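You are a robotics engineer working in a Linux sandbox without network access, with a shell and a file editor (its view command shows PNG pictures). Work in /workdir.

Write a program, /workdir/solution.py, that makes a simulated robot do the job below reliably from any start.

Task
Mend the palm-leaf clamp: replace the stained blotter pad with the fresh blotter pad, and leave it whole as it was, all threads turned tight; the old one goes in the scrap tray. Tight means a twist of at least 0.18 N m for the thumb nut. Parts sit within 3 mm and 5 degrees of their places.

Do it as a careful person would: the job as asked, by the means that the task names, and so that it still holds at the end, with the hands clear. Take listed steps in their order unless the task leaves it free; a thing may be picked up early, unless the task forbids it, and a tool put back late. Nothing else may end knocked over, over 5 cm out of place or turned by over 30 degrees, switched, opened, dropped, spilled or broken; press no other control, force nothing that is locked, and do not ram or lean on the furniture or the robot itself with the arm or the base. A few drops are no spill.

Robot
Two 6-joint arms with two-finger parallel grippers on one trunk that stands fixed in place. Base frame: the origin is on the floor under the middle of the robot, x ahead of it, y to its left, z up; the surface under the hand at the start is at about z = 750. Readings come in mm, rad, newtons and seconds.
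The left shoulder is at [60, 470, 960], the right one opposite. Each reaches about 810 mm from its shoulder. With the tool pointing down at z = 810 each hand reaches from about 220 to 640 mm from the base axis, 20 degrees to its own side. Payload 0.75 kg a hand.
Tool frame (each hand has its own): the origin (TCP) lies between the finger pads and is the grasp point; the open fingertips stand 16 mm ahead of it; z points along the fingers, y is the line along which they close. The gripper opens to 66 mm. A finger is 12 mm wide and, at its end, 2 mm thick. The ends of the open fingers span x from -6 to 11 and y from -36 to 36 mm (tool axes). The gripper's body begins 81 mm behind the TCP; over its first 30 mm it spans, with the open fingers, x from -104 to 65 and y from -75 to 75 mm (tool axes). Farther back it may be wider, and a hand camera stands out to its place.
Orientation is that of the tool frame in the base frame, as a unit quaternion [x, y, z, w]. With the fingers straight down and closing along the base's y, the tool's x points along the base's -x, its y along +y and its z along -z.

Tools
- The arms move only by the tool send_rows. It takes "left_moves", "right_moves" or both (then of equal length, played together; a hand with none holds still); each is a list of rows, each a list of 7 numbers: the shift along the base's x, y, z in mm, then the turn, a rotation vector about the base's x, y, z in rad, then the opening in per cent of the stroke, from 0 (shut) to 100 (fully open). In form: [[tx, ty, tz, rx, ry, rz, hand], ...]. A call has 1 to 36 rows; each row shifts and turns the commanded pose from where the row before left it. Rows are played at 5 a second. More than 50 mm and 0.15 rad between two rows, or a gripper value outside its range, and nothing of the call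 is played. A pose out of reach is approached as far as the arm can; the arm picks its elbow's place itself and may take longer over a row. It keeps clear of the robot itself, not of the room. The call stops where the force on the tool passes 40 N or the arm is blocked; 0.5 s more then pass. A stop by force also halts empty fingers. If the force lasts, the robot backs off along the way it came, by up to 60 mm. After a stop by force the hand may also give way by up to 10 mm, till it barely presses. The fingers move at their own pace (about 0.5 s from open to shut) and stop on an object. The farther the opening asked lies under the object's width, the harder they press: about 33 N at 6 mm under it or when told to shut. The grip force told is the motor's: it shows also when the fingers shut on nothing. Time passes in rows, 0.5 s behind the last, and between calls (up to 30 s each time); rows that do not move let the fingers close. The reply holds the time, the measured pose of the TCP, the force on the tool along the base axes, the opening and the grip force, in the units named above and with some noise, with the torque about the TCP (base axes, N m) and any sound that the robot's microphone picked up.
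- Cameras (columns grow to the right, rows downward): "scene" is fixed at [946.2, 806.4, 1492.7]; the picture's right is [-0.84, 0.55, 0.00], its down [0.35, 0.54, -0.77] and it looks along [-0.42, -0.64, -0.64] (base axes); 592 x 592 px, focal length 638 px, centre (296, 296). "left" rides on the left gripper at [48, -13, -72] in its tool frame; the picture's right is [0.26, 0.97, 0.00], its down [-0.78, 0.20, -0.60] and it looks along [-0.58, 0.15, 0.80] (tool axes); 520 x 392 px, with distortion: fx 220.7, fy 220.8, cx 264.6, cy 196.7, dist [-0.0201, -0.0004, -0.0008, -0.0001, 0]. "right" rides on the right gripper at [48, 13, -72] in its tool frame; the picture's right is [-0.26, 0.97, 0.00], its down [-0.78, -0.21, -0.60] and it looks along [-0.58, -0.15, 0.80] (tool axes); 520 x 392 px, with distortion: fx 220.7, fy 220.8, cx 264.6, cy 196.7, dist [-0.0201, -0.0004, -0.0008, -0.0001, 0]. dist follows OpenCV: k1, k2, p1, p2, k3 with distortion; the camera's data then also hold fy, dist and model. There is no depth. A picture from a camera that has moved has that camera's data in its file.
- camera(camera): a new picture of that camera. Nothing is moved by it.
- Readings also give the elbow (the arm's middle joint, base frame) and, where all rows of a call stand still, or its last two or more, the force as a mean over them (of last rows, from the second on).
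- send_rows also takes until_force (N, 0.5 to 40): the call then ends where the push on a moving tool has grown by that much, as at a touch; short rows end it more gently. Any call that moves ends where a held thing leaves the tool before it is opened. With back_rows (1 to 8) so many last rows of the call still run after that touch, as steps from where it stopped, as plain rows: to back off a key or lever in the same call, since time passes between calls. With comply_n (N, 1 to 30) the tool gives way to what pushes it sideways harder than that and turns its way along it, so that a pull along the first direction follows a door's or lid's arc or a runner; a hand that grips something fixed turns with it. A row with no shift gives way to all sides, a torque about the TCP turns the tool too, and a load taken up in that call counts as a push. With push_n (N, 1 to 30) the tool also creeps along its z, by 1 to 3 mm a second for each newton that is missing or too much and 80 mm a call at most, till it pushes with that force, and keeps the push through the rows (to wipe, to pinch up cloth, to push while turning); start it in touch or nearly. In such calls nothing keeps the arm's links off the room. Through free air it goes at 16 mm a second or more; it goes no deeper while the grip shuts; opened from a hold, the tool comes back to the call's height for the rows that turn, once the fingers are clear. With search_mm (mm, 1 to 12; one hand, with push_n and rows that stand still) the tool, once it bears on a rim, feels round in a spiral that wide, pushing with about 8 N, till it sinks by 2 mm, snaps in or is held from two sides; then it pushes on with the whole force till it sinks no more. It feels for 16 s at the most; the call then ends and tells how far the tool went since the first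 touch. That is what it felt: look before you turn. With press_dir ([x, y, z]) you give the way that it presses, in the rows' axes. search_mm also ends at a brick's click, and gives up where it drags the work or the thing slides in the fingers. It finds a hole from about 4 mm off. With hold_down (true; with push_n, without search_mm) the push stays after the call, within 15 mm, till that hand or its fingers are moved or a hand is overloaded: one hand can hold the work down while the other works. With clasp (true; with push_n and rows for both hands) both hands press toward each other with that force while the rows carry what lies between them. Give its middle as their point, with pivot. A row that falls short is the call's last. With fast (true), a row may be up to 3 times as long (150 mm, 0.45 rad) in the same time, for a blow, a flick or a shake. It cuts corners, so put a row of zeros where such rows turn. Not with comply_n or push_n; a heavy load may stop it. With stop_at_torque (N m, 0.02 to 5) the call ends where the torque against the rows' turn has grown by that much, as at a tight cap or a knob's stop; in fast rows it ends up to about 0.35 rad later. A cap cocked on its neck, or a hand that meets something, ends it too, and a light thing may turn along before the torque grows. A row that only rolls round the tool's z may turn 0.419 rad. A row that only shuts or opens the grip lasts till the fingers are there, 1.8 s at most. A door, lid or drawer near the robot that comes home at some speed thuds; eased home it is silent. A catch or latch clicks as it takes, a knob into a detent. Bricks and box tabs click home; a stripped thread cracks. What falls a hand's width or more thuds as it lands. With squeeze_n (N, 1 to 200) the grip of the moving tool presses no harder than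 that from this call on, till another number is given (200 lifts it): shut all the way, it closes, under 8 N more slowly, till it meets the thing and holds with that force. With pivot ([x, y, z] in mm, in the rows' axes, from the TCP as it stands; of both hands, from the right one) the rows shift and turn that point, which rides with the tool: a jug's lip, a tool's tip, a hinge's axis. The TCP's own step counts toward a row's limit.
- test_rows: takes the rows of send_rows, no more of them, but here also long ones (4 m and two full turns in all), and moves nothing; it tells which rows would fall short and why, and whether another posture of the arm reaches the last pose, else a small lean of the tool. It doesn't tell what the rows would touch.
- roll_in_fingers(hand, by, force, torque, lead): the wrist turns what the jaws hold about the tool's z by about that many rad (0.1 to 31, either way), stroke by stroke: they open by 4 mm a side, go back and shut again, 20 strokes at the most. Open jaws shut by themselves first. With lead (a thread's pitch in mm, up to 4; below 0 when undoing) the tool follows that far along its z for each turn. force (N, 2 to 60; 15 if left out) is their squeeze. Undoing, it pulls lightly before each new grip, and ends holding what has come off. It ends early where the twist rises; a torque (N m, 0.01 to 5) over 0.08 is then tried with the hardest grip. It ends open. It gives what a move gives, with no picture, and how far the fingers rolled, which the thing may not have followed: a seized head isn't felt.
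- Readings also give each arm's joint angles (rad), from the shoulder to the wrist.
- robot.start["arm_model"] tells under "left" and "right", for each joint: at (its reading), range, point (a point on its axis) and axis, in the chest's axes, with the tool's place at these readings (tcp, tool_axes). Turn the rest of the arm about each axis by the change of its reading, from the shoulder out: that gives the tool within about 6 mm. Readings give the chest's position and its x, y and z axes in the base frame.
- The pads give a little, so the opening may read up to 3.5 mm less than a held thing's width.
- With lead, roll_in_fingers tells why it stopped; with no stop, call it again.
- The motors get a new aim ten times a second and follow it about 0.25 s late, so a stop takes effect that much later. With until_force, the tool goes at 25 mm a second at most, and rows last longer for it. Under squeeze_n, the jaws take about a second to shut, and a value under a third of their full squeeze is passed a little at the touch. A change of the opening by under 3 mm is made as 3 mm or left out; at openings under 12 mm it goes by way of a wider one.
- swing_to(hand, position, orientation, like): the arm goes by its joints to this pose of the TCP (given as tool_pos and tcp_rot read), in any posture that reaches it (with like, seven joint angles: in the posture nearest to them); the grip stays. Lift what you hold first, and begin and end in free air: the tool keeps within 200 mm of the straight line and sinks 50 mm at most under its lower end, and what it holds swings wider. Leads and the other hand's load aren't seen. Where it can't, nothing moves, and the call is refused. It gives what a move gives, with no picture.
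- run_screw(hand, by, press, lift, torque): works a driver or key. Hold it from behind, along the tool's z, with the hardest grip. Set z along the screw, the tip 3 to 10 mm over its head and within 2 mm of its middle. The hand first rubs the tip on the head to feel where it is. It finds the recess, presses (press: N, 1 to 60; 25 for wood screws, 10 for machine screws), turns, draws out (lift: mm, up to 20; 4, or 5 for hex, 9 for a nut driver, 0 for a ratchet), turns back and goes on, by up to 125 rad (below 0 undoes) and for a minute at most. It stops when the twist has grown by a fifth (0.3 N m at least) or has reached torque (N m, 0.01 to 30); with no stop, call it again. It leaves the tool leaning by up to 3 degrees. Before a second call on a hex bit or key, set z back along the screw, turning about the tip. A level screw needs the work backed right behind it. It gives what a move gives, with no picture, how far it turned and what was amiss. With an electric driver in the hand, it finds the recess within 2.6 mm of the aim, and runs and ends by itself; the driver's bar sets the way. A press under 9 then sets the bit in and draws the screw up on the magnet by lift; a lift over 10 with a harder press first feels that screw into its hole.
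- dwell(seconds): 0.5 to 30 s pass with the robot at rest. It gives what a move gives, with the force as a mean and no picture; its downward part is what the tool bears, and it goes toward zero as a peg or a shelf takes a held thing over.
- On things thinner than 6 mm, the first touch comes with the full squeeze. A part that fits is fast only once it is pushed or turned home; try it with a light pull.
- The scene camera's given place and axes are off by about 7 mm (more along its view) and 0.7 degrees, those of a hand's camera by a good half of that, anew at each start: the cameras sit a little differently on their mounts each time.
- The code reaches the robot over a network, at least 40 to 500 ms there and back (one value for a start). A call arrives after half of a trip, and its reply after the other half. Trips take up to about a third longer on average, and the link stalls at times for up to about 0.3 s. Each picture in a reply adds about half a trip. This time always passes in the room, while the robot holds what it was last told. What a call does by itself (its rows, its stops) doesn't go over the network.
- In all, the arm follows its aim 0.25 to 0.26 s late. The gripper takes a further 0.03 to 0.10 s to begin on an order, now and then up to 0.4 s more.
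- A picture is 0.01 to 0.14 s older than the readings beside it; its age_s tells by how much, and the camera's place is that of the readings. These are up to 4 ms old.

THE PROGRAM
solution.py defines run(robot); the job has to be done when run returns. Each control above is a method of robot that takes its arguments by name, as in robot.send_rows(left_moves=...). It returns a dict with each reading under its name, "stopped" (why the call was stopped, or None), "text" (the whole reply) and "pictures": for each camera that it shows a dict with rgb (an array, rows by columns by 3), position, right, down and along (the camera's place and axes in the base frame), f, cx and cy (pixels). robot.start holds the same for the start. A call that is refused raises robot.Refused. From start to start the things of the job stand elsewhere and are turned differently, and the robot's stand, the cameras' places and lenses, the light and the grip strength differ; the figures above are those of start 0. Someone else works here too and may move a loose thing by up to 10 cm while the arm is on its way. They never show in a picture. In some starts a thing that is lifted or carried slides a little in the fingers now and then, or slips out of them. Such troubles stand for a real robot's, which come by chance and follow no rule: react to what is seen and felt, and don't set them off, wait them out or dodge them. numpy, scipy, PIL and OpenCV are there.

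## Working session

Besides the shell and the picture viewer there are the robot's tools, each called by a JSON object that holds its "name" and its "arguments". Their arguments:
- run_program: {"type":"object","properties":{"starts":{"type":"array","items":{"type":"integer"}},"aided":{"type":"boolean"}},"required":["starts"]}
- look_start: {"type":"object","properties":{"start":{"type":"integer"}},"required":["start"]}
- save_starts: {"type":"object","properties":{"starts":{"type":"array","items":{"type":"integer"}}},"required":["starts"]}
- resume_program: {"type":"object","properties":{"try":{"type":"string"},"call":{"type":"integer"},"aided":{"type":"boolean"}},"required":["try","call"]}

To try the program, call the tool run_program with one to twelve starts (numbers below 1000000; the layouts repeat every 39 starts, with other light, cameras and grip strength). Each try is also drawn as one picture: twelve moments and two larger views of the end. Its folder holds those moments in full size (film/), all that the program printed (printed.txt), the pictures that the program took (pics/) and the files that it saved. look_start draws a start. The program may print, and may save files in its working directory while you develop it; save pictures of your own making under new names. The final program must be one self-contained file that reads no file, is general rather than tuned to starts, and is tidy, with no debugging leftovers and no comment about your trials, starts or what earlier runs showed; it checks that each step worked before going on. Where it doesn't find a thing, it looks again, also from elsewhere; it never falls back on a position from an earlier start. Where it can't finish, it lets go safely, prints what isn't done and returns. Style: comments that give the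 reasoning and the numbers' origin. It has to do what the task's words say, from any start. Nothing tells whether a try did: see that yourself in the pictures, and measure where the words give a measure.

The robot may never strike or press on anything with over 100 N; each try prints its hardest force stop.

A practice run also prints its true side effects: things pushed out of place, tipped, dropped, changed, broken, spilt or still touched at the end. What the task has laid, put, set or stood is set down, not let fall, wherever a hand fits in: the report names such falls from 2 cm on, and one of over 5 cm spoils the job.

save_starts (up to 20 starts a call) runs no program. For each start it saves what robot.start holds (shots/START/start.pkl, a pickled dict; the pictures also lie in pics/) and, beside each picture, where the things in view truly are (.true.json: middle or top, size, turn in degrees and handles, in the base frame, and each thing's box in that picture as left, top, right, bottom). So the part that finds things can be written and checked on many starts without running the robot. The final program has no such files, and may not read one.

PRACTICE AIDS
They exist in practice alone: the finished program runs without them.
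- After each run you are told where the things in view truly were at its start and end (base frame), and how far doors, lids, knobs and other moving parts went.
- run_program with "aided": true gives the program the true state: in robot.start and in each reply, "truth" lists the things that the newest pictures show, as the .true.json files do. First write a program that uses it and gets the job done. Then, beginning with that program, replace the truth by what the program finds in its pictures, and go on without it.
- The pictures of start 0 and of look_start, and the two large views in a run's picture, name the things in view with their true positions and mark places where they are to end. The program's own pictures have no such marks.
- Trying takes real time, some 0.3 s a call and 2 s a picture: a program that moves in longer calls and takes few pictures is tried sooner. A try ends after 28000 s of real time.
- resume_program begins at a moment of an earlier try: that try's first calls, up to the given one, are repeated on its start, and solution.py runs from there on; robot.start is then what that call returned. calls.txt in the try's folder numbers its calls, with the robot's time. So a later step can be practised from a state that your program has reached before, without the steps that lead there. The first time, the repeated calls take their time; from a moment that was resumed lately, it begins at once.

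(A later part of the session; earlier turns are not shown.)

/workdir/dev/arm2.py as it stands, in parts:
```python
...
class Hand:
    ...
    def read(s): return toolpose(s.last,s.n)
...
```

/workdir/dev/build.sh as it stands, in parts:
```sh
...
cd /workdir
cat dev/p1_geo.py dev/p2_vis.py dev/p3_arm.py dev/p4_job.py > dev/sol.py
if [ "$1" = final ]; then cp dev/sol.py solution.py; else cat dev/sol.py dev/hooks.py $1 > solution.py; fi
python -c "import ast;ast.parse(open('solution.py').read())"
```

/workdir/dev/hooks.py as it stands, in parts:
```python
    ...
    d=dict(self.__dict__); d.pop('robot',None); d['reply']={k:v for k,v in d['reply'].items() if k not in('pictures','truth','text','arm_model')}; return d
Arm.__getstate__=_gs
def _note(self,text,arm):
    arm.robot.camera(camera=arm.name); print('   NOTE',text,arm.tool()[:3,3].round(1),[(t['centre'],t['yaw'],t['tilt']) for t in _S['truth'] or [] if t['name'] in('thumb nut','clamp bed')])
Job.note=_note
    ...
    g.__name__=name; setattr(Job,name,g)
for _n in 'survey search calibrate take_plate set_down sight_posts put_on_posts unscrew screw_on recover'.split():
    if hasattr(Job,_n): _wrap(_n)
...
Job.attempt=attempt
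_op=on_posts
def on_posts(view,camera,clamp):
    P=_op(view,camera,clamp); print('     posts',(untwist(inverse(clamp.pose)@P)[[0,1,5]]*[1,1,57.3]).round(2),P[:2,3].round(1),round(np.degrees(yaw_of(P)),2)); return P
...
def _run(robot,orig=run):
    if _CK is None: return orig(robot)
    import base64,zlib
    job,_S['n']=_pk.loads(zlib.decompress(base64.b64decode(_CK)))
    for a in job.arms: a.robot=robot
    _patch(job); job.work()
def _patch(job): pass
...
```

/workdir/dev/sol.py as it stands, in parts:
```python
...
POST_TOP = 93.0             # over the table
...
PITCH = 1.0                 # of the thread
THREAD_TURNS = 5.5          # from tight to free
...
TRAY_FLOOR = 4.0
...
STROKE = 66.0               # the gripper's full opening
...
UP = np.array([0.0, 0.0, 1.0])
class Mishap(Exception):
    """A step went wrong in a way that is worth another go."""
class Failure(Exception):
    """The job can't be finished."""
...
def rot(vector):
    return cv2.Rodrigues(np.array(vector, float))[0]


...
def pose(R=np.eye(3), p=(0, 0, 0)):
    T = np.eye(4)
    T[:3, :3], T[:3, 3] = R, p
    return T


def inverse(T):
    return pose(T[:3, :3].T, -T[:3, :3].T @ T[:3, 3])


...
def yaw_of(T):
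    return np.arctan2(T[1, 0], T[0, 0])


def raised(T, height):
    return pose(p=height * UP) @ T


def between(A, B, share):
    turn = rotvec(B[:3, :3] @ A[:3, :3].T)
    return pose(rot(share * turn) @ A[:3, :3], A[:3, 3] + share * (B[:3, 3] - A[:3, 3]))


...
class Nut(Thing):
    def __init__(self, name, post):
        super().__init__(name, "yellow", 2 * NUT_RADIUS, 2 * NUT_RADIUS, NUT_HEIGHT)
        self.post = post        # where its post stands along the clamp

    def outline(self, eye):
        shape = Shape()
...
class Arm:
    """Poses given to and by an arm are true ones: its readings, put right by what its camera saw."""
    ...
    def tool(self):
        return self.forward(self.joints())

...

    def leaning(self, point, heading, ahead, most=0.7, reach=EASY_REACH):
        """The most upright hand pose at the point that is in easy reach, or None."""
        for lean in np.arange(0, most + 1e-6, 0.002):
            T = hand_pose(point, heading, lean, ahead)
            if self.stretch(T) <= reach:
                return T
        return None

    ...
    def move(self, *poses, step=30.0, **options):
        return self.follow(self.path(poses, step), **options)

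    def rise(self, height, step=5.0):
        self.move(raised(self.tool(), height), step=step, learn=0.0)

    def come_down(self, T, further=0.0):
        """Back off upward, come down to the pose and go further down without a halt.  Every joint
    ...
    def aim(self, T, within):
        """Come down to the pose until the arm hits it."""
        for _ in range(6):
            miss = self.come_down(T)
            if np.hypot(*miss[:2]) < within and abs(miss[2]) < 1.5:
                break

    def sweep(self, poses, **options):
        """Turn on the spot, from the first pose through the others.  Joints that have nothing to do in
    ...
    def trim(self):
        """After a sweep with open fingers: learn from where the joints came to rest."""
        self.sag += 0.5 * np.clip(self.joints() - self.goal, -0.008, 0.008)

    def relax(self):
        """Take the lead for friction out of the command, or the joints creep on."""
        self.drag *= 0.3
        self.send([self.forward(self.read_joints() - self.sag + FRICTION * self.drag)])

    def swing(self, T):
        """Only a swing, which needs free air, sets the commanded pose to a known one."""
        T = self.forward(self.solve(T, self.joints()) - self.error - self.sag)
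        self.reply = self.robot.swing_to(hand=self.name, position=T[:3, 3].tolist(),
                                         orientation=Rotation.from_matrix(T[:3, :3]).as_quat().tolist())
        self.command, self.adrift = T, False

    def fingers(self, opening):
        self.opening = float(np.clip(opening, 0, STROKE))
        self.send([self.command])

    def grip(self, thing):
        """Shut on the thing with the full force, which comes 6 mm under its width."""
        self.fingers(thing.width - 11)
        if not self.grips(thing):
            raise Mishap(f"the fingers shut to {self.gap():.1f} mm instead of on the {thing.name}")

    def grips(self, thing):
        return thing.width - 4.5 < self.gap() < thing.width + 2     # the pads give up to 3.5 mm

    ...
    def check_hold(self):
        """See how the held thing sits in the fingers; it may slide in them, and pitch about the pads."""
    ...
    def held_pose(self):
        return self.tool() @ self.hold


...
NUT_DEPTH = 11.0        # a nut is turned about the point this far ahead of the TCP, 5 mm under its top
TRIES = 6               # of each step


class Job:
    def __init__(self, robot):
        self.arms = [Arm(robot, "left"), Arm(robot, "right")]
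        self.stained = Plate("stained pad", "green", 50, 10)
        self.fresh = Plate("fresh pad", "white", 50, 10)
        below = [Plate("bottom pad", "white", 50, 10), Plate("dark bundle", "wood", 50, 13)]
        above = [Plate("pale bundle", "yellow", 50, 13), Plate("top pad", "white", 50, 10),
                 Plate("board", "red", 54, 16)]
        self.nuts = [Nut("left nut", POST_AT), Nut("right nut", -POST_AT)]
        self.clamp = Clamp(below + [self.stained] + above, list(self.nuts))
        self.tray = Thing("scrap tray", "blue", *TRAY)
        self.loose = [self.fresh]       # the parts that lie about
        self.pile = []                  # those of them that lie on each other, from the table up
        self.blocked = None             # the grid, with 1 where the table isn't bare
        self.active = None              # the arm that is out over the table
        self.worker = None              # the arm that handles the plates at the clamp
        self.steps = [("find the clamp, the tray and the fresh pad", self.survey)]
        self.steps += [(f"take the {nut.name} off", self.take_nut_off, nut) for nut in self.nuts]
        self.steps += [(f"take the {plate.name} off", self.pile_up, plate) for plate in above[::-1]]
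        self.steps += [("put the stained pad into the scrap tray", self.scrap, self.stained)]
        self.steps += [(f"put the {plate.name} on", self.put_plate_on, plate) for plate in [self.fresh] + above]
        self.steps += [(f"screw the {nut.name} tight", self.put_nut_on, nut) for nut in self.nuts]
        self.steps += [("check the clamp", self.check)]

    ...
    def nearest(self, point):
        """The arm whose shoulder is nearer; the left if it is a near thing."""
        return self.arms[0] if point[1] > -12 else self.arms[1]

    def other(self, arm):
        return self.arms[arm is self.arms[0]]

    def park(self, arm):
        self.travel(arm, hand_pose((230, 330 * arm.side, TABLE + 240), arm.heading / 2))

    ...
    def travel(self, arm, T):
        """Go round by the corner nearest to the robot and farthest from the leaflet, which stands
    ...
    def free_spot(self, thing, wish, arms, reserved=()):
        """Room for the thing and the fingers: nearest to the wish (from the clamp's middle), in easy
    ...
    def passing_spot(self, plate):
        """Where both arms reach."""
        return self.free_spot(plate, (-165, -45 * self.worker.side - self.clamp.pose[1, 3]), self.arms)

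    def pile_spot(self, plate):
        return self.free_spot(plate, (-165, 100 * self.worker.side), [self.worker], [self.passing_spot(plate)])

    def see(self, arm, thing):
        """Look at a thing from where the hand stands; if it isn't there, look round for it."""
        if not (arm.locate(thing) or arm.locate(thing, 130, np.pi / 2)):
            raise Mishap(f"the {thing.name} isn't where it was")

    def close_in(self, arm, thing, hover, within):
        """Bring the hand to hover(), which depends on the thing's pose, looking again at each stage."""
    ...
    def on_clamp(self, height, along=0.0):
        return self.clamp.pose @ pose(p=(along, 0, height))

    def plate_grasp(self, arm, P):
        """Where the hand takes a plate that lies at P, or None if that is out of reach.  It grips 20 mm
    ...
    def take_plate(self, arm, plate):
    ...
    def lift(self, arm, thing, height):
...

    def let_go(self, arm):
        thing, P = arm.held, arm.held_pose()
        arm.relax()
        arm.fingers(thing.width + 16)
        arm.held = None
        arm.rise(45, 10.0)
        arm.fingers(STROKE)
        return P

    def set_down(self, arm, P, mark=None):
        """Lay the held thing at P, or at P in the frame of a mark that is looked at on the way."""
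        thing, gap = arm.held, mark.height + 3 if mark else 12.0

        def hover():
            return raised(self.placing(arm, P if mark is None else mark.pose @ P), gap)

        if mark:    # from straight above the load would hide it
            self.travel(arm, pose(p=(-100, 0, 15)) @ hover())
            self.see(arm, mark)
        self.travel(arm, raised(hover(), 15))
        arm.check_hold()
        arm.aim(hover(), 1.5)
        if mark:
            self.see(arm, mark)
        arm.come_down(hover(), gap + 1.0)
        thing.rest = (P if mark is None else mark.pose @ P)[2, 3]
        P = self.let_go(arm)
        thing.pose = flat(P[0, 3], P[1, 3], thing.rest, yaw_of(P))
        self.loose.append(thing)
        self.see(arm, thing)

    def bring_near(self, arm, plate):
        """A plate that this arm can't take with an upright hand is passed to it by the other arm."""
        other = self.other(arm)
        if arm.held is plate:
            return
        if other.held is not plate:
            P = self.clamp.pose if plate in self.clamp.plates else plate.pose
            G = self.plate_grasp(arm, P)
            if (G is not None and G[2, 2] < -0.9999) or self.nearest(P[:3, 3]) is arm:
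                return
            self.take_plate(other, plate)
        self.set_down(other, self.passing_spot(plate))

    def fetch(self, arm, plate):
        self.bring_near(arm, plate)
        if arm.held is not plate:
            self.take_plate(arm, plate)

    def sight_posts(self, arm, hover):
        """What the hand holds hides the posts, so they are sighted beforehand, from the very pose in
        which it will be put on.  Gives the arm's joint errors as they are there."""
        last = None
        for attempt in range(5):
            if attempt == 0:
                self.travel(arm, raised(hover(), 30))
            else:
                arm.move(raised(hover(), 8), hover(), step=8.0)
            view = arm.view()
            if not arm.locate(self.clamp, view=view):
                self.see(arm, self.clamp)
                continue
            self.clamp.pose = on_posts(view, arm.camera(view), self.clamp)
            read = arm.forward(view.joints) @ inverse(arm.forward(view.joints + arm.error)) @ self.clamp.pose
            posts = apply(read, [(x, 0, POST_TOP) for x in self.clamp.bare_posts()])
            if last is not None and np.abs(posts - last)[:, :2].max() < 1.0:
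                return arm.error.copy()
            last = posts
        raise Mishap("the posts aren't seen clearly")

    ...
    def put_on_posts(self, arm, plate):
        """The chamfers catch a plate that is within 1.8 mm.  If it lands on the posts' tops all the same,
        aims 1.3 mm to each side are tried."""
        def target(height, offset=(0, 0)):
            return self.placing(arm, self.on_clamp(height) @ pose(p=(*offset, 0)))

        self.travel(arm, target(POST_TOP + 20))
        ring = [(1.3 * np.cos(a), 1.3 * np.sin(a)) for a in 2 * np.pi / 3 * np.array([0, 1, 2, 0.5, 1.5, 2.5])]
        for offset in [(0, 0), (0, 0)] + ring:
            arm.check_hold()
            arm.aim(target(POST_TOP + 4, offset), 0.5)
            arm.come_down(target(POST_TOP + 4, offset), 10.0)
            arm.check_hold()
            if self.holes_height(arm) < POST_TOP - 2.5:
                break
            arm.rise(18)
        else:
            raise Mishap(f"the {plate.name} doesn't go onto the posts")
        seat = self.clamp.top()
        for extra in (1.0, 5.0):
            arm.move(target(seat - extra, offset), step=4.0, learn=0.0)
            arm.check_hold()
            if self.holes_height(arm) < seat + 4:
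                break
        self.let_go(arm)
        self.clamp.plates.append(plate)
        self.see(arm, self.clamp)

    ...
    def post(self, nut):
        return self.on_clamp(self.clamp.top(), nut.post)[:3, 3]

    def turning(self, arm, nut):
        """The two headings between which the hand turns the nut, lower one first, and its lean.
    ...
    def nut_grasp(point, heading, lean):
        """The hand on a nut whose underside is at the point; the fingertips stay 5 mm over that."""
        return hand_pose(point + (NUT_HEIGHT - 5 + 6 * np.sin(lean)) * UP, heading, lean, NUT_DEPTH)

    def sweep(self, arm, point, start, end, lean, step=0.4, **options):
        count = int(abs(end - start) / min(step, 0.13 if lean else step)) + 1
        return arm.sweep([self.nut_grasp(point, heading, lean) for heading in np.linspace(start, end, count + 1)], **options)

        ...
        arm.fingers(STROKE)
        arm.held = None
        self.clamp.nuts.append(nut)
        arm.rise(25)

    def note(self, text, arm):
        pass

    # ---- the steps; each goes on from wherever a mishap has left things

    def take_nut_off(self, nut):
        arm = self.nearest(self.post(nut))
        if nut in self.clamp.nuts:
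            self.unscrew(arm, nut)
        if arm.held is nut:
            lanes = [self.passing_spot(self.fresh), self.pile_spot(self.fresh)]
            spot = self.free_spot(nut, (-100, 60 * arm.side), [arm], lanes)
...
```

```bash
cd /workdir && python - <<'E'
import re
p='dev/p4_job.py'; s=open(p).read()
a=s.index('    def sweep(self, arm, point'); b=s.index('    # ---- the steps;')
s=s[:a]+'''    def turn(self, arm, T, point, angle):
        """Turn the hand from the pose T about the vertical through the point."""
        count = int(abs(angle) / (0.4 if upright(T) else 0.13)) + 1
        arm.sweep([turned(T, point, a) for a in np.linspace(0, angle, count + 1)])

    def straddle(self, arm, nut, heading, lean):
        """Bring the open fingers down either side of the nut."""
        def hover():
            return raised(self.nut_grasp(nut.pose[:3, 3], heading, lean), 6)

        self.close_in(arm, nut, hover, 0.7)
        arm.come_down(hover(), 6)
        arm.relax()

    def stroke(self, arm, nut, start, end, lean):
        """Turn the gripped nut from one heading to the other and follow it along its thread."""
        point = nut.pose[:3, 3]
        self.turn(arm, self.nut_grasp(point, start, lean), point, end - start)
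        if not arm.grips(nut):
            raise Mishap(f"the fingers have slid off the {nut.name}")
        nut.turns += (end - start) / (2 * np.pi)
        nut.rest = self.post(nut)[2] + PITCH * np.clip(nut.turns, 0, THREAD_TURNS)
        point[2] = nut.rest

    def new_grip(self, arm, nut, start, end, lean, look):
        """Open, turn back, and grip again.  The clamp creeps a little, so now and then the nut is looked at."""
        arm.fingers(nut.width + 22)
        self.turn(arm, self.nut_grasp(nut.pose[:3, 3], end, lean), nut.pose[:3, 3], start - end)
        arm.trim()
        if look:
            self.see(arm, nut)
        arm.grip(nut)

    def comes_off(self, arm):
        """A light pull, of about 15 N: the soft arm rises only if no thread holds the nut."""
        before = arm.tool()
        arm.rise(7, 3.0)
        if arm.tool()[2, 3] - before[2, 3] > 3.5:
            return True
        arm.move(before, learn=0.0)
        arm.relax()
        return False

    def unscrew(self, arm, nut):
        """Turns beyond the thread's end do no harm, but a pull on a fast nut drags the clamp."""
        low, high, lean = self.turning(arm, nut)
        nut.rest = self.post(nut)[2] + PITCH * np.clip(nut.turns, 0, THREAD_TURNS)
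        nut.pose = pose(p=(*self.post(nut)[:2], nut.rest))
        self.straddle(arm, nut, low, lean)
        arm.grip(nut)
        due = max(THREAD_TURNS, nut.turns) + 0.49
        for count in range(1, int((THREAD_TURNS + 4) * 2 * np.pi / (high - low))):
            self.stroke(arm, nut, low, high, lean)
            if nut.turns > due:
                before = arm.tool()
                if self.comes_off(arm):
                    nut.pose = arm.tool() @ inverse(before) @ nut.pose
                    return self.lift(arm, nut, 12)
                due = nut.turns + 0.99
            self.new_grip(arm, nut, low, high, lean, count % 3 == 0)
        raise Mishap(f"the {nut.name} doesn't come off")

    def start_thread(self, arm, nut):
        """Take the nut to its post, press it on lightly and turn it, till a pull shows that the thread has it."""
        low, high, lean = self.turning(arm, nut)

        def over_post():
            return self.nut_grasp(self.on_clamp(POST_TOP + 4, nut.post)[:3, 3], high, lean)

        error = self.sight_posts(arm, over_post)
        self.take_nut(arm, nut, lean)
        arm.error = error
        for offset in AIMS:
            self.travel(arm, raised(over_post(), 15))
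            arm.check_hold()
            point = self.on_clamp(POST_TOP + 4, nut.post)[:3, 3] + (*offset, 0)
            T = pose(p=point - (over_post() @ arm.hold)[:3, 3]) @ over_post()
            arm.aim(T, 0.6)
            arm.come_down(T, 7.0)
            self.turn(arm, raised(T, -7.0), point, low - high)
            if not self.comes_off(arm):
                break
            arm.rise(10)
        else:
            raise Mishap(f"the {nut.name} doesn't take its thread")
        arm.held = None
        self.clamp.nuts.append(nut)
        nut.turns = THREAD_TURNS - (high - low) / (2 * np.pi)
        nut.rest = self.post(nut)[2] + PITCH * nut.turns
        nut.pose = pose(p=(*self.post(nut)[:2], nut.rest))
        self.new_grip(arm, nut, high, low, lean, True)

    def tighten(self, arm, nut):
        """Run the gripped nut down by quarter turns.  What the wrist reads while it runs freely is
        friction; what it reads beyond that is the twist, which is brought up in ever shorter steps."""
        low, high, lean = self.turning(arm, nut)
        readings, twist = [], 0.0
        for count in range(1, int((THREAD_TURNS + 3) * 2 * np.pi / (high - low))):
            heading = high
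            while heading > low + 1e-3:
                step = min(np.clip((TIGHT - twist) / SEAT_STIFFNESS, 0.15, np.pi / 2), heading - low)
                self.stroke(arm, nut, heading, heading - step, lean)
                heading -= step
                readings.append(arm.torque())
                friction = np.median(readings[:12]) if len(readings) > 8 else WRIST_FRICTION
                twist = max(twist, readings[-1] - friction)
                if twist > TIGHT:
                    return
            self.new_grip(arm, nut, high, low, lean, count % 3 == 0)
        raise Mishap(f"the {nut.name} doesn't get tight")

    def take_nut(self, arm, nut, lean=0.0):
        self.straddle(arm, nut, arm.heading, lean)
        arm.grip(nut)
        self.lift(arm, nut, 25)

'''+s[b:]
a=s.index('    # ---- the steps;')
s=s[:a]+'''    # ---- the steps; each begins with empty hands and goes on from wherever a mishap has left things

    def take_nut_off(self, nut):
        arm = self.nearest(self.post(nut))
        if nut in self.clamp.nuts:
            self.unscrew(arm, nut)
        else:
            self.take_nut(arm, nut)
        self.put_aside(arm)

    def pile_up(self, plate):
        self.fetch(self.worker, plate)
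        top = self.pile[-1] if self.pile else None
        self.set_down(self.worker, raised(top.pose, top.height) if top else self.pile_spot(plate))
        self.pile.append(plate)

    def scrap(self, plate):
        arm = self.nearest(self.tray.pose[:3, 3])
        self.fetch(arm, plate)
        self.set_down(arm, pose(p=(0, 0, TRAY_FLOOR)), self.tray)

    def put_plate_on(self, plate):
        arm = self.worker
        if plate in self.clamp.plates:
            return
        self.bring_near(arm, plate)
        error = self.sight_posts(arm, lambda: self.plate_grasp(arm, self.on_clamp(POST_TOP + 4)))
        self.take_plate(arm, plate)
        arm.error = error
        self.put_on_posts(arm, plate)

    def put_nut_on(self, nut):
        arm = self.nearest(self.post(nut))
        if nut in self.clamp.nuts:
            self.straddle(arm, nut, *self.turning(arm, nut)[1:])
            arm.grip(nut)
        else:
            self.start_thread(arm, nut)
        self.tighten(arm, nut)
        arm.release(nut)

    def check(self):
        self.park(self.active)

    # ---- mishaps

    def put_aside(self, arm):
        thing = arm.held
        if isinstance(thing, Plate):
            return self.set_down(arm, self.free_spot(thing, (-165, -45 * arm.side), [arm]))
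        lanes = [self.passing_spot(self.fresh), self.pile_spot(self.fresh)]
        spot = self.free_spot(thing, (-100, 60 * arm.side), [arm], lanes)
        spot[:3, :3] = rot((arm.heading - yaw_of(arm.tool()) + np.pi + yaw_of(arm.held_pose())) * UP)
        self.set_down(arm, spot)

    def recover(self):
        """Get back to empty hands, with every thing's place known."""
        arm = self.active
        arm.fingers(arm.opening)        # gives the fingers time to shut on nothing
        if arm.held and arm.grips(arm.held):
            arm.rise(30)
            self.put_aside(arm)
        else:
            if arm.held:
                arm.held.pose, self.lost, arm.held = arm.held_pose(), arm.held, None
            arm.fingers(STROKE)
            arm.rise(50, 10.0)
        self.note("recover", arm)
        if self.lost:
            raise Failure(f"the {self.lost.name} is lost")

    def note(self, text, arm):
        pass

    def attempt(self, step, *things):
        for count in range(TRIES):
            try:
                if count:
                    self.recover()
                return step(*things)
            except (Mishap, self.robot.Refused) as mishap:
                print(f"Trying again: {mishap}.")
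        raise Failure(f"{TRIES} tries weren't enough")

    def work(self):
        try:
            while self.steps:
                self.attempt(*self.steps[0][1:])
                self.steps.pop(0)
        except Failure as failure:
            print(f"Giving up: {failure}.  Not done: " + "; ".join(step[0] for step in self.steps) + ".")


def run(robot):
    Job(robot).work()
'''
s=s.replace('''        self.arms = [Arm(robot, "left"), Arm(robot, "right")]
''','''        self.robot = robot
        self.arms = [Arm(robot, "left"), Arm(robot, "right")]
''')
s=s.replace('''        self.blocked = None             # the grid''','''        self.lost = None                # a thing that isn't where it was
        self.blocked = None             # the grid''')
s=s.replace('''TRIES = 6               # of each step
''','''# A chamfer catches what is within 1.8 mm.  After two straight tries, aims 1.3 mm to each side are tried.
AIMS = [(0, 0), (0, 0)] + [(1.3 * np.cos(a), 1.3 * np.sin(a)) for a in 2 * np.pi / 3 * np.array([0, 1, 2, 0.5, 1.5, 2.5])]
TIGHT = 0.25            # N m: well over the 0.18 asked for, and under the 0.35 at which the fingers slip
SEAT_STIFFNESS = 0.17   # N m for each rad that a seated nut is turned on
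WRIST_FRICTION = 0.08   # N m, till it has been measured
TRIES = 6               # of each step
''')
s=s.replace('''        """The chamfers catch a plate that is within 1.8 mm.  If it lands on the posts' tops all the same,
        aims 1.3 mm to each side are tried."""
''','''        """Come down from just over the posts; the hand's height then tells whether they have gone in."""
''')
s=s.replace('''        ring = [(1.3 * np.cos(a), 1.3 * np.sin(a)) for a in 2 * np.pi / 3 * np.array([0, 1, 2, 0.5, 1.5, 2.5])]
        for offset in [(0, 0), (0, 0)] + ring:''','''        for offset in AIMS:''')
a=s.index('    def let_go(self, arm):'); b=s.index('    def set_down(')
s=s[:a]+s[b:]
s=s.replace('''        P = self.let_go(arm)
''','''        P = arm.held_pose()
        arm.release(thing)
''').replace('        self.let_go(arm)\n','        arm.release(plate)\n')
a=s.index('        other = self.other(arm)\n        if arm.held is plate'); b=s.index('    def sight_posts')
s=s[:a]+'''        P = self.clamp.pose if plate in self.clamp.plates else plate.pose
        G = self.plate_grasp(arm, P)
        if self.nearest(P[:3, 3]) is not arm and (G is None or not upright(G)):
            self.take_plate(self.other(arm), plate)
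            self.set_down(self.other(arm), self.passing_spot(plate))

    def fetch(self, arm, plate):
        self.bring_near(arm, plate)
        self.take_plate(arm, plate)

'''+s[b:]
open(p,'w').write(s)

p='dev/p1_geo.py'; s=open(p).read()
s=s.replace('''def between(A''','''def turned(T, point, angle):
    """The pose turned about the vertical through the point."""
    R = rot(angle * UP)
    return pose(R, point - R @ point) @ T


def upright(T):
    return T[2, 2] < -0.9999


def between(A''')
open(p,'w').write(s)

p='dev/p2_vis.py'; s=open(p).read()
s=s.replace('''        self.post = post        # where its post stands along the clamp
''','''        self.post = post        # where its post stands along the clamp
        self.turns = 0.0        # how far it is undone
''')
open(p,'w').write(s)

p='dev/p3_arm.py'; s=open(p).read()
s=s.replace('''    def grips(self, thing):''','''    def release(self, thing):
        """Open only a little while the fingers are down among other things."""
        self.relax()
        self.fingers(thing.width + 16)
        self.held = None
        self.rise(45, 10.0)
        self.fingers(STROKE)

    def grips(self, thing):''')
s=s.replace('''    def leaning(self''','''    def torque(self):
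        return self.reply[self.name + "_moment"][2]

    def leaning(self''')
s=s.replace('''        self.reply = self.robot.swing_to(hand=self.name, position=T[:3, 3].tolist(),
                                         orientation=Rotation.from_matrix(T[:3, :3]).as_quat().tolist())
        self.command, self.adrift = T, False
''','''        self.reply = self.robot.swing_to(hand=self.name, position=T[:3, 3].tolist(),
                                         orientation=Rotation.from_matrix(T[:3, :3]).as_quat().tolist())
        self.command, self.adrift = T, False
''')
open(p,'w').write(s)

p='dev/hooks.py'; s=open(p).read()
s=s.replace("unscrew screw_on recover","unscrew start_thread tighten take_nut recover")
s=s.replace("    for a in job.arms: a.robot=robot\n","    job.robot=robot\n    for a in job.arms: a.robot=robot\n")
s=s.replace("Arm.__getstate__=_gs\n","Arm.__getstate__=_gs\nJob.__getstate__=lambda s:{k:v for k,v in s.__dict__.items() if k!='robot'}\n")
s=s.replace("[(t['centre'],t['yaw'],t['tilt']) for t in _S['truth'] or [] if t['name'] in('thumb nut','clamp bed')]","[(t['name'],t['centre'],t['yaw'],t['tilt']) for t in _S['truth'] or []]")
s=s.replace("_op=on_posts\n","""_co=Job.comes_off
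def comes_off(self,arm):
    b=arm.tool()[:3,3]; r=_co(self,arm); print('     pull',r,(arm.tool()[:3,3]-b).round(1),'grip',arm.reply[arm.name+'_grip_force']); return r
Job.comes_off=comes_off
_op=on_posts
""")
open(p,'w').write(s)
E
dev/build.sh && sed -n '/def set_down/,/def sight_posts/p' dev/p4_job.py; python -m pyflakes dev/sol.py 2>&1 | head
```

```text
    def set_down(self, arm, P, mark=None):
        """Lay the held thing at P, or at P in the frame of a mark that is looked at on the way."""
        thing, gap = arm.held, mark.height + 3 if mark else 12.0

        def hover():
            return raised(self.placing(arm, P if mark is None else mark.pose @ P), gap)

        if mark:    # from straight above the load would hide it
            self.travel(arm, pose(p=(-100, 0, 15)) @ hover())
            self.see(arm, mark)
        self.travel(arm, raised(hover(), 15))
        arm.check_hold()
        arm.aim(hover(), 1.5)
        if mark:
            self.see(arm, mark)
        arm.come_down(hover(), gap + 1.0)
        thing.rest = (P if mark is None else mark.pose @ P)[2, 3]
        P = arm.held_pose()
        arm.release(thing)
        thing.pose = flat(P[0, 3], P[1, 3], thing.rest, yaw_of(P))
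        self.loose.append(thing)
        self.see(arm, thing)

    def bring_near(self, arm, plate):
        """A plate that this arm can't take with an upright hand is passed to it by the other arm."""
        P = self.clamp.pose if plate in self.clamp.plates else plate.pose
        G = self.plate_grasp(arm, P)
        if self.nearest(P[:3, 3]) is not arm and (G is None or not upright(G)):
            self.take_plate(self.other(arm), plate)
            self.set_down(self.other(arm), self.passing_spot(plate))

    def fetch(self, arm, plate):
        self.bring_near(arm, plate)
        self.take_plate(arm, plate)

    def sight_posts(self, arm, hover):
python3.13: No module named pyflakes
```

{"name": "run_program", "arguments": {"starts": [1,11,16,22], "aided": true}}

```text
start 1: the program crashed; ended at 1122 s after 624 calls; force stops 1, the hardest at 42 N; side effects: none; picture: runs/022_start1/film.png
truly, at the start (base frame, mm): blotter pad middle [460.0, 115.0, 770.0], turned -90.0 degrees; dark leaf bundle middle [460.0, 115.0, 781.0], turned -90.0 degrees; fresh blotter pad middle [580.0, -292.0, 755.0], turned 85.0 degrees; pale leaf bundle middle [460.0, 115.0, 804.0], turned -90.0 degrees; blotter pad middle [460.0, 115.0, 816.0], turned -90.0 degrees; clamp board middle [460.0, 115.0, 829.0], turned -90.0 degrees; thumb nut middle [460.0, 180.0, 845.0], turned -90.0 degrees; thumb nut middle [460.0, 50.0, 845.0], turned -90.0 degrees; stained blotter pad middle [460.0, 115.0, 793.0], turned -90.0 degrees; scrap top [430.0, -225.0, 754.0], turned -90.0 degrees; clamp bed middle [460.0, 115.0, 797.0], turned -90.0 degrees; scrap tray middle [430.0, -225.0, 761.0], turned -90.0 degrees; fanned book middle [730.0, 38.0, 853.0], turned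 -71.0 degrees; leaflet middle [468.0, 501.0, 883.0], turned -96.0 degrees
truly, at the end (base frame, mm): blotter pad middle [453.0, 117.0, 770.0], turned -87.0 degrees; dark leaf bundle middle [454.0, 117.0, 781.0], turned -88.0 degrees; fresh blotter pad middle [453.0, 116.0, 793.0], turned 92.0 degrees; pale leaf bundle middle [454.0, 118.0, 804.0], turned -88.0 degrees; blotter pad middle [453.0, 118.0, 816.0], turned -88.0 degrees; clamp board middle [453.0, 117.0, 829.0], turned -88.0 degrees; thumb nut middle [451.0, 182.0, 845.0], turned 146.0 degrees; thumb nut middle [363.0, 222.0, 758.0], turned -158.0 degrees; stained blotter pad middle [430.0, -227.0, 759.0], turned -90.0 degrees; scrap top [430.0, -225.0, 754.0], turned -90.0 degrees; clamp bed middle [454.0, 117.0, 797.0], turned -87.0 degrees; leaflet middle [468.0, 501.0, 883.0], turned -96.0 degrees; scrap tray middle [430.0, -225.0, 761.0], turned -90.0 degrees; toppled book middle [768.0, 226.0, 765.0], turned -174.0 degrees; fanned book middle [730.0, 38.0, 853.0], turned -71.0 degrees
86
     down 0 [-0.3 -3.7  4.4] [-0.6 -0.5  0.2] F [-9.2, 3.0, 21.8] r 386
     down 0 [ 0.8 -3.4  4.2] [-0.4 -0.5  0.7] F [-10.4, 3.0, 26.9] r 386
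     down 0 [ 0.6 -1.2  3.8] [-0.4 -0.5  0. ] F [-9.7, 3.7, 30.1] r 386
     down 0 [ 1.3 -1.   4.2] [-0.1 -0.3  0.6] F [-14.7, 6.1, 33.2] r 386
   STOP stopped in row 8 (left hand): the force on the tool passed its limit at 42 N (the readings are from after the stop); the commanded pose is now the measured one
Trying again: the left arm was stopped: stopped in row 8 (left hand): the force on the tool passed its limit at 42 N (the readings are from after the stop); the commanded pose is now the measured one.
#620 t=1117.4 recover []
END 1121.8
Traceback (most recent call last):
  File "solution.py", line 1471, in run
    try: _run(_Rob(robot))
         ~~~~^^^^^^^^^^^^^
  File "solution.py", line 1460, in _run
    if _CK is None: return orig(robot)
                           ~~~~^^^^^^^
  File "solution.py", line 1372, in run
    Job(robot).work()
    ~~~~~~~~~~~~~~~^^
  File "solution.py", line 1365, in work
    self.attempt(*self.steps[0][1:])
    ~~~~~~~~~~~~^^^^^^^^^^^^^^^^^^^^
  File "solution.py", line 1449, in attempt
    print(f"=== #{_S['n']} t={_S.get('t')} STEP",self.steps[0][0]); _pk.dump((self,_S['n']),open(f"ck_{_S['n']}.pkl",'wb')); _att(self,step,*things)
                                                                                                                             ~~~~^^^^^^^^^^^^^^^^^^^
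  File "solution.py", line 1356, in attempt
    self.recover()
    ~~~~~~~~~~~~^^
  File "solution.py", line 1441, in g
    print(f"#{_S['n']} t={_S.get('t')} {name}",[getattr(x,'name','') for x in a if hasattr(x,'name')]); r=f(self,*a,**k)
                                                                                                          ~^^^^^^^^^^^^^
  File "solution.py", line 1345, in recover
    self.note("recover", arm)
    ~~~~~~~~~^^^^^^^^^^^^^^^^
  File "solution.py", line 1436, in _note
    arm.robot.camera(camera=arm.name); print('   NOTE',text,arm.tool()[:3,3].round(1),[(t['name'],t['centre'],t['yaw'],t['tilt']) for t in _S['truth'] or []])
                                                                                                  ~^^^^^^^^^^
KeyError: 'centre'

start 11: the program crashed; ended at 714 s after 393 calls; force stops 0; side effects: none; picture: runs/022_start11/film.png
truly, at the start (base frame, mm): blotter pad middle [510.0, 165.0, 770.0], turned -90.0 degrees; dark leaf bundle middle [510.0, 165.0, 781.0], turned -90.0 degrees; fresh blotter pad middle [614.0, -194.0, 755.0], turned -84.0 degrees; pale leaf bundle middle [510.0, 165.0, 804.0], turned -90.0 degrees; blotter pad middle [510.0, 165.0, 816.0], turned -90.0 degrees; clamp board middle [510.0, 165.0, 829.0], turned -90.0 degrees; thumb nut middle [510.0, 230.0, 845.0], turned -90.0 degrees; thumb nut middle [510.0, 100.0, 845.0], turned -90.0 degrees; stained blotter pad middle [510.0, 165.0, 793.0], turned -90.0 degrees; scrap top [480.0, -175.0, 754.0], turned -90.0 degrees; scrap tray middle [480.0, -175.0, 761.0], turned -90.0 degrees; leaflet middle [523.0, 545.0, 883.0], turned -92.0 degrees; clamp bed middle [510.0, 165.0, 797.0], turned -90.0 degrees
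truly, at the end (base frame, mm): blotter pad middle [510.0, 166.0, 770.0], turned -90.0 degrees; dark leaf bundle middle [510.0, 166.0, 781.0], turned -90.0 degrees; fresh blotter pad middle [509.0, 166.0, 793.0], turned -90.0 degrees; pale leaf bundle middle [343.0, 254.0, 782.0], turned -88.0 degrees; blotter pad middle [345.0, 270.0, 771.0], turned -89.0 degrees; clamp board middle [344.0, 269.0, 758.0], turned -89.0 degrees; thumb nut middle [408.0, 224.0, 758.0], turned 157.0 degrees; thumb nut middle [407.0, 179.0, 758.0], turned 157.0 degrees; stained blotter pad middle [478.0, -176.0, 759.0], turned -90.0 degrees; scrap top [480.0, -175.0, 754.0], turned -90.0 degrees; clamp bed middle [510.0, 166.0, 797.0], turned -90.0 degrees; scrap tray middle [480.0, -175.0, 761.0], turned -90.0 degrees; leaflet middle [523.0, 545.0, 883.0], turned -92.0 degrees; fanned book middle [780.0, 88.0, 853.0], turned -71.0 degrees
le bundle  [(129, 1.0)] OK [347.8 267.9 776. ] 89.9 true [344.0, 272.0, 782.0] -89.0 0 err [ 1.63  0.25 -0.48 -1.88 -1.43  1.08] 0.1s
     down 14 [0.1 0.7 0. ] [-0.1  0.4  0. ] F [1.8, -1.0, 3.1] r 344
  #388 hold pale bundle [(119, 1.0)] gap 49.2 moved [-1.2 -0.3  0.1] [0.  0.2 0.4] at [345.9 267.2 807.8] tilt [0.2 0.1] true [342.0, 272.0, 808.0] -89.0 0
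#388 t=707.8 put_on_posts ['left', 'pale bundle']
   STOP stopped in row 5 (left hand): the held thing left the tool; the commanded pose is now the measured one
Trying again: the left arm was stopped: stopped in row 5 (left hand): the held thing left the tool; the commanded pose is now the measured one.
#389 t=710.2 recover []
END 713.9
Traceback (most recent call last):
  File "solution.py", line 1471, in run
    try: _run(_Rob(robot))
         ~~~~^^^^^^^^^^^^^
  File "solution.py", line 1460, in _run
    if _CK is None: return orig(robot)
                           ~~~~^^^^^^^
  File "solution.py", line 1372, in run
    Job(robot).work()
    ~~~~~~~~~~~~~~~^^
  File "solution.py", line 1365, in work
    self.attempt(*self.steps[0][1:])
    ~~~~~~~~~~~~^^^^^^^^^^^^^^^^^^^^
  File "solution.py", line 1449, in attempt
    print(f"=== #{_S['n']} t={_S.get('t')} STEP",self.steps[0][0]); _pk.dump((self,_S['n']),open(f"ck_{_S['n']}.pkl",'wb')); _att(self,step,*things)
                                                                                                                             ~~~~^^^^^^^^^^^^^^^^^^^
  File "solution.py", line 1356, in attempt
    self.recover()
    ~~~~~~~~~~~~^^
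  File "solution.py", line 1441, in g
    print(f"#{_S['n']} t={_S.get('t')} {name}",[getattr(x,'name','') for x in a if hasattr(x,'name')]); r=f(self,*a,**k)
                                                                                                          ~^^^^^^^^^^^^^
  File "solution.py", line 1345, in recover
    self.note("recover", arm)
    ~~~~~~~~~^^^^^^^^^^^^^^^^
  File "solution.py", line 1436, in _note
    arm.robot.camera(camera=arm.name); print('   NOTE',text,arm.tool()[:3,3].round(1),[(t['name'],t['centre'],t['yaw'],t['tilt']) for t in _S['truth'] or []])
                                                                                                  ~^^^^^^^^^^
KeyError: 'centre'

start 16: the program crashed; ended at 403 s after 228 calls; force stops 0; side effects: none; picture: runs/022_start16/film.png
truly, at the start (base frame, mm): blotter pad middle [410.0, 15.0, 770.0], turned -90.0 degrees; dark leaf bundle middle [410.0, 15.0, 781.0], turned -90.0 degrees; fresh blotter pad middle [527.0, -382.0, 755.0], turned -93.0 degrees; pale leaf bundle middle [410.0, 15.0, 804.0], turned -90.0 degrees; blotter pad middle [410.0, 15.0, 816.0], turned -90.0 degrees; clamp board middle [410.0, 15.0, 829.0], turned -90.0 degrees; thumb nut middle [410.0, 80.0, 845.0], turned -90.0 degrees; thumb nut middle [410.0, -50.0, 845.0], turned -90.0 degrees; stained blotter pad middle [410.0, 15.0, 793.0], turned -90.0 degrees; scrap top [394.0, -337.0, 754.0], turned 89.0 degrees; clamp bed middle [410.0, 15.0, 797.0], turned -90.0 degrees; scrap tray middle [394.0, -337.0, 761.0], turned 89.0 degrees; fanned book middle [680.0, -62.0, 853.0], turned -71.0 degrees; leaflet middle [426.0, 403.0, 883.0], turned -94.0 degrees; toppled book middle [718.0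, 125.0, 765.0], turned -174.0 degrees
truly, at the end (base frame, mm): blotter pad middle [409.0, 16.0, 770.0], turned -90.0 degrees; dark leaf bundle middle [409.0, 16.0, 781.0], turned -90.0 degrees; fresh blotter pad middle [527.0, -382.0, 755.0], turned -93.0 degrees; pale leaf bundle middle [243.0, 235.0, 772.0], turned -90.0 degrees; blotter pad middle [243.0, 236.0, 784.0], turned -90.0 degrees; clamp board middle [242.0, 235.0, 758.0], turned -90.0 degrees; thumb nut middle [310.0, 79.0, 758.0], turned 154.0 degrees; thumb nut middle [310.0, -109.0, 758.0], turned -162.0 degrees; stained blotter pad middle [409.0, 16.0, 793.0], turned -90.0 degrees; scrap top [394.0, -337.0, 754.0], turned 89.0 degrees; leaflet middle [426.0, 403.0, 883.0], turned -94.0 degrees; scrap tray middle [394.0, -337.0, 761.0], turned 89.0 degrees; clamp bed middle [410.0, 15.0, 797.0], turned -90.0 degrees
 [ 5.  -6.3  2. ] [-0.8 -1.1 -0.5] F [1.5, 0.7, 10.2] r 271
     down 0 [ 1.2 -2.   1.5] [-0.4 -0.2 -0.4] F [1.2, 1.4, 14.6] r 271
     down 0 [ 0.4 -0.9  1.3] [ 0.  -0.3  0.1] F [-2.2, 4.1, 23.4] r 271
     down 13 [ 1.3 -2.1  3.2] [-0.7  0.   0.1] F [-5.0, 5.9, 32.1] r 271
  #223 see l top pad  [(72, 0.53), (71, 0.53)] FAIL [250.  229.3 766. ] 90.1 true [243.0, 236.0, 784.0] -90.0 0 err [ 0.02  0.77 -1.43  0.77 -0.28  0.21] 0.4s
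  #224 see l top pad  [(71, 0.53), (48, 0.38), (45, 0.27), (72, 0.53)] FAIL [250.  229.3 766. ] 90.1 true [243.0, 236.0, 784.0] -90.0 0 err [ 0.02  0.77 -1.43  0.77 -0.28  0.21] 0.9s
Trying again: the top pad isn't where it was.
#224 t=397.8 recover []
END 402.8
Traceback (most recent call last):
  File "solution.py", line 1471, in run
    try: _run(_Rob(robot))
         ~~~~^^^^^^^^^^^^^
  File "solution.py", line 1460, in _run
    if _CK is None: return orig(robot)
                           ~~~~^^^^^^^
  File "solution.py", line 1372, in run
    Job(robot).work()
    ~~~~~~~~~~~~~~~^^
  File "solution.py", line 1365, in work
    self.attempt(*self.steps[0][1:])
    ~~~~~~~~~~~~^^^^^^^^^^^^^^^^^^^^
  File "solution.py", line 1449, in attempt
    print(f"=== #{_S['n']} t={_S.get('t')} STEP",self.steps[0][0]); _pk.dump((self,_S['n']),open(f"ck_{_S['n']}.pkl",'wb')); _att(self,step,*things)
                                                                                                                             ~~~~^^^^^^^^^^^^^^^^^^^
  File "solution.py", line 1356, in attempt
    self.recover()
    ~~~~~~~~~~~~^^
  File "solution.py", line 1441, in g
    print(f"#{_S['n']} t={_S.get('t')} {name}",[getattr(x,'name','') for x in a if hasattr(x,'name')]); r=f(self,*a,**k)
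                                                                                                          ~^^^^^^^^^^^^^
  File "solution.py", line 1345, in recover
    self.note("recover", arm)
    ~~~~~~~~~^^^^^^^^^^^^^^^^
  File "solution.py", line 1436, in _note
    arm.robot.camera(camera=arm.name); print('   NOTE',text,arm.tool()[:3,3].round(1),[(t['name'],t['centre'],t['yaw'],t['tilt']) for t in _S['truth'] or []])
                                                                                                  ~^^^^^^^^^^
KeyError: 'centre'

start 22: the program crashed; ended at 430 s after 205 calls; force stops 0; side effects: none; picture: runs/022_start22/film.png
truly, at the start (base frame, mm): blotter pad middle [410.0, -35.0, 770.0], turned -90.0 degrees; dark leaf bundle middle [410.0, -35.0, 781.0], turned -90.0 degrees; fresh blotter pad middle [544.0, -368.0, 755.0], turned -90.0 degrees; pale leaf bundle middle [410.0, -35.0, 804.0], turned -90.0 degrees; blotter pad middle [410.0, -35.0, 816.0], turned -90.0 degrees; clamp board middle [410.0, -35.0, 829.0], turned -90.0 degrees; thumb nut middle [410.0, 30.0, 845.0], turned -90.0 degrees; thumb nut middle [410.0, -100.0, 845.0], turned -90.0 degrees; stained blotter pad middle [410.0, -35.0, 793.0], turned -90.0 degrees; scrap top [380.0, -375.0, 754.0], turned -90.0 degrees; scrap tray middle [380.0, -375.0, 761.0], turned -90.0 degrees; clamp bed middle [410.0, -35.0, 797.0], turned -90.0 degrees; fanned book middle [710.0, -452.0, 865.0], turned -53.0 degrees; leaflet middle [425.0, 357.0, 883.0], turned -85.0 degrees; fanned book middle [680.0, -112.0, 853.0], turned -71.0 degrees; fanned book middle [768.0, -514.0, 863.0], turned 145.0 degrees
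truly, at the end (base frame, mm): blotter pad middle [406.0, -35.0, 770.0], turned -88.0 degrees; dark leaf bundle middle [406.0, -35.0, 781.0], turned -88.0 degrees; fresh blotter pad middle [544.0, -368.0, 755.0], turned -90.0 degrees; pale leaf bundle middle [406.0, -35.0, 804.0], turned -88.0 degrees; blotter pad middle [406.0, -35.0, 816.0], turned -88.0 degrees; clamp board middle [406.0, -35.0, 829.0], turned -88.0 degrees; thumb nut middle [273.0, 249.0, 758.0], turned 165.0 degrees; thumb nut middle [408.0, -100.0, 850.0], turned -67.0 degrees; stained blotter pad middle [406.0, -35.0, 793.0], turned -88.0 degrees; scrap top [380.0, -375.0, 754.0], turned -90.0 degrees; clamp bed middle [407.0, -36.0, 797.0], turned -88.0 degrees; leaflet middle [425.0, 357.0, 883.0], turned -85.0 degrees; fanned book middle [680.0, -112.0, 853.0], turned -71.0 degrees; scrap tray middle [380.0, -375.0, 761.0], turned -90.0 degrees; toppled book middle [718.0, 76.0, 765.0], turned -174.0 degrees
.7 0.  0.1] grip 29.6
     sweep [0.4 1.2 1.3] [ 0.2 -0.1  0.1] F [2.3, 2.3, 1.5] Mz -0.03 gap 50.1
     sweep [-0.1  1.2  1.2] [ 0.2 -0.1 -0.6] F [-0.2, -0.3, 5.0] Mz 0.0 gap 25.2
     sweep [-0.6  0.4  0.4] [-0.   0.1 -0.1] F [-1.4, -1.5, 1.3] Mz -0.05 gap 49.2
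     sweep [0.5 0.6 0.4] [ 0.1 -0.1 -0.2] F [-0.8, -2.1, 0.5] Mz -0.02 gap 25.1
     pull False [0.1 0.3 0.1] grip 29.8
     sweep [-0.9 -0.2  0.2] [-0.3  0.1  0.2] F [-1.6, -1.7, 1.9] Mz -0.04 gap 50.1
  #200 see r right nut  [(59, 0.98)] OK [ 404.5 -100.2  842.8] -0.0 true [408.0, -101.0, 850.0] -68.0 0 err [ 0.75 -0.54  0.37 -0.84 -0.03 -4.33] 0.0s
Trying again: the right nut doesn't come off.
#201 t=424.3 recover []
END 429.3
Traceback (most recent call last):
  File "solution.py", line 1471, in run
    try: _run(_Rob(robot))
         ~~~~^^^^^^^^^^^^^
  File "solution.py", line 1460, in _run
    if _CK is None: return orig(robot)
                           ~~~~^^^^^^^
  File "solution.py", line 1372, in run
    Job(robot).work()
    ~~~~~~~~~~~~~~~^^
  File "solution.py", line 1365, in work
    self.attempt(*self.steps[0][1:])
    ~~~~~~~~~~~~^^^^^^^^^^^^^^^^^^^^
  File "solution.py", line 1449, in attempt
    print(f"=== #{_S['n']} t={_S.get('t')} STEP",self.steps[0][0]); _pk.dump((self,_S['n']),open(f"ck_{_S['n']}.pkl",'wb')); _att(self,step,*things)
                                                                                                                             ~~~~^^^^^^^^^^^^^^^^^^^
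  File "solution.py", line 1356, in attempt
    self.recover()
    ~~~~~~~~~~~~^^
  File "solution.py", line 1441, in g
    print(f"#{_S['n']} t={_S.get('t')} {name}",[getattr(x,'name','') for x in a if hasattr(x,'name')]); r=f(self,*a,**k)
                                                                                                          ~^^^^^^^^^^^^^
  File "solution.py", line 1345, in recover
    self.note("recover", arm)
    ~~~~~~~~~^^^^^^^^^^^^^^^^
  File "solution.py", line 1436, in _note
    arm.robot.camera(camera=arm.name); print('   NOTE',text,arm.tool()[:3,3].round(1),[(t['name'],t['centre'],t['yaw'],t['tilt']) for t in _S['truth'] or []])
                                                                                                  ~^^^^^^^^^^
KeyError: 'centre'
```

```bash
cd /workdir && ls -la --time-style=full-iso runs/022*/ck_0.pkl runs/022*/log.pkl
```

```text
-rw-r--r-- 1 agent agent     6046 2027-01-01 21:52:54.870964727 +0000 runs/022_start1/ck_0.pkl
-rw-r--r-- 1 agent agent 35839012 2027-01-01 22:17:06.430967653 +0000 runs/022_start1/log.pkl
-rw-r--r-- 1 agent agent     6046 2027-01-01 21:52:54.256445487 +0000 runs/022_start11/ck_0.pkl
-rw-r--r-- 1 agent agent 23353730 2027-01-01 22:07:27.234943223 +0000 runs/022_start11/log.pkl
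-rw-r--r-- 1 agent agent     6046 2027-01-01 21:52:55.157028901 +0000 runs/022_start16/ck_0.pkl
-rw-r--r-- 1 agent agent 10948401 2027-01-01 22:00:31.538925690 +0000 runs/022_start16/log.pkl
-rw-r--r-- 1 agent agent     6089 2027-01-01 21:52:54.042345934 +0000 runs/022_start22/ck_0.pkl
-rw-r--r-- 1 agent agent  8294150 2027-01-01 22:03:04.802932154 +0000 runs/022_start22/log.pkl
```

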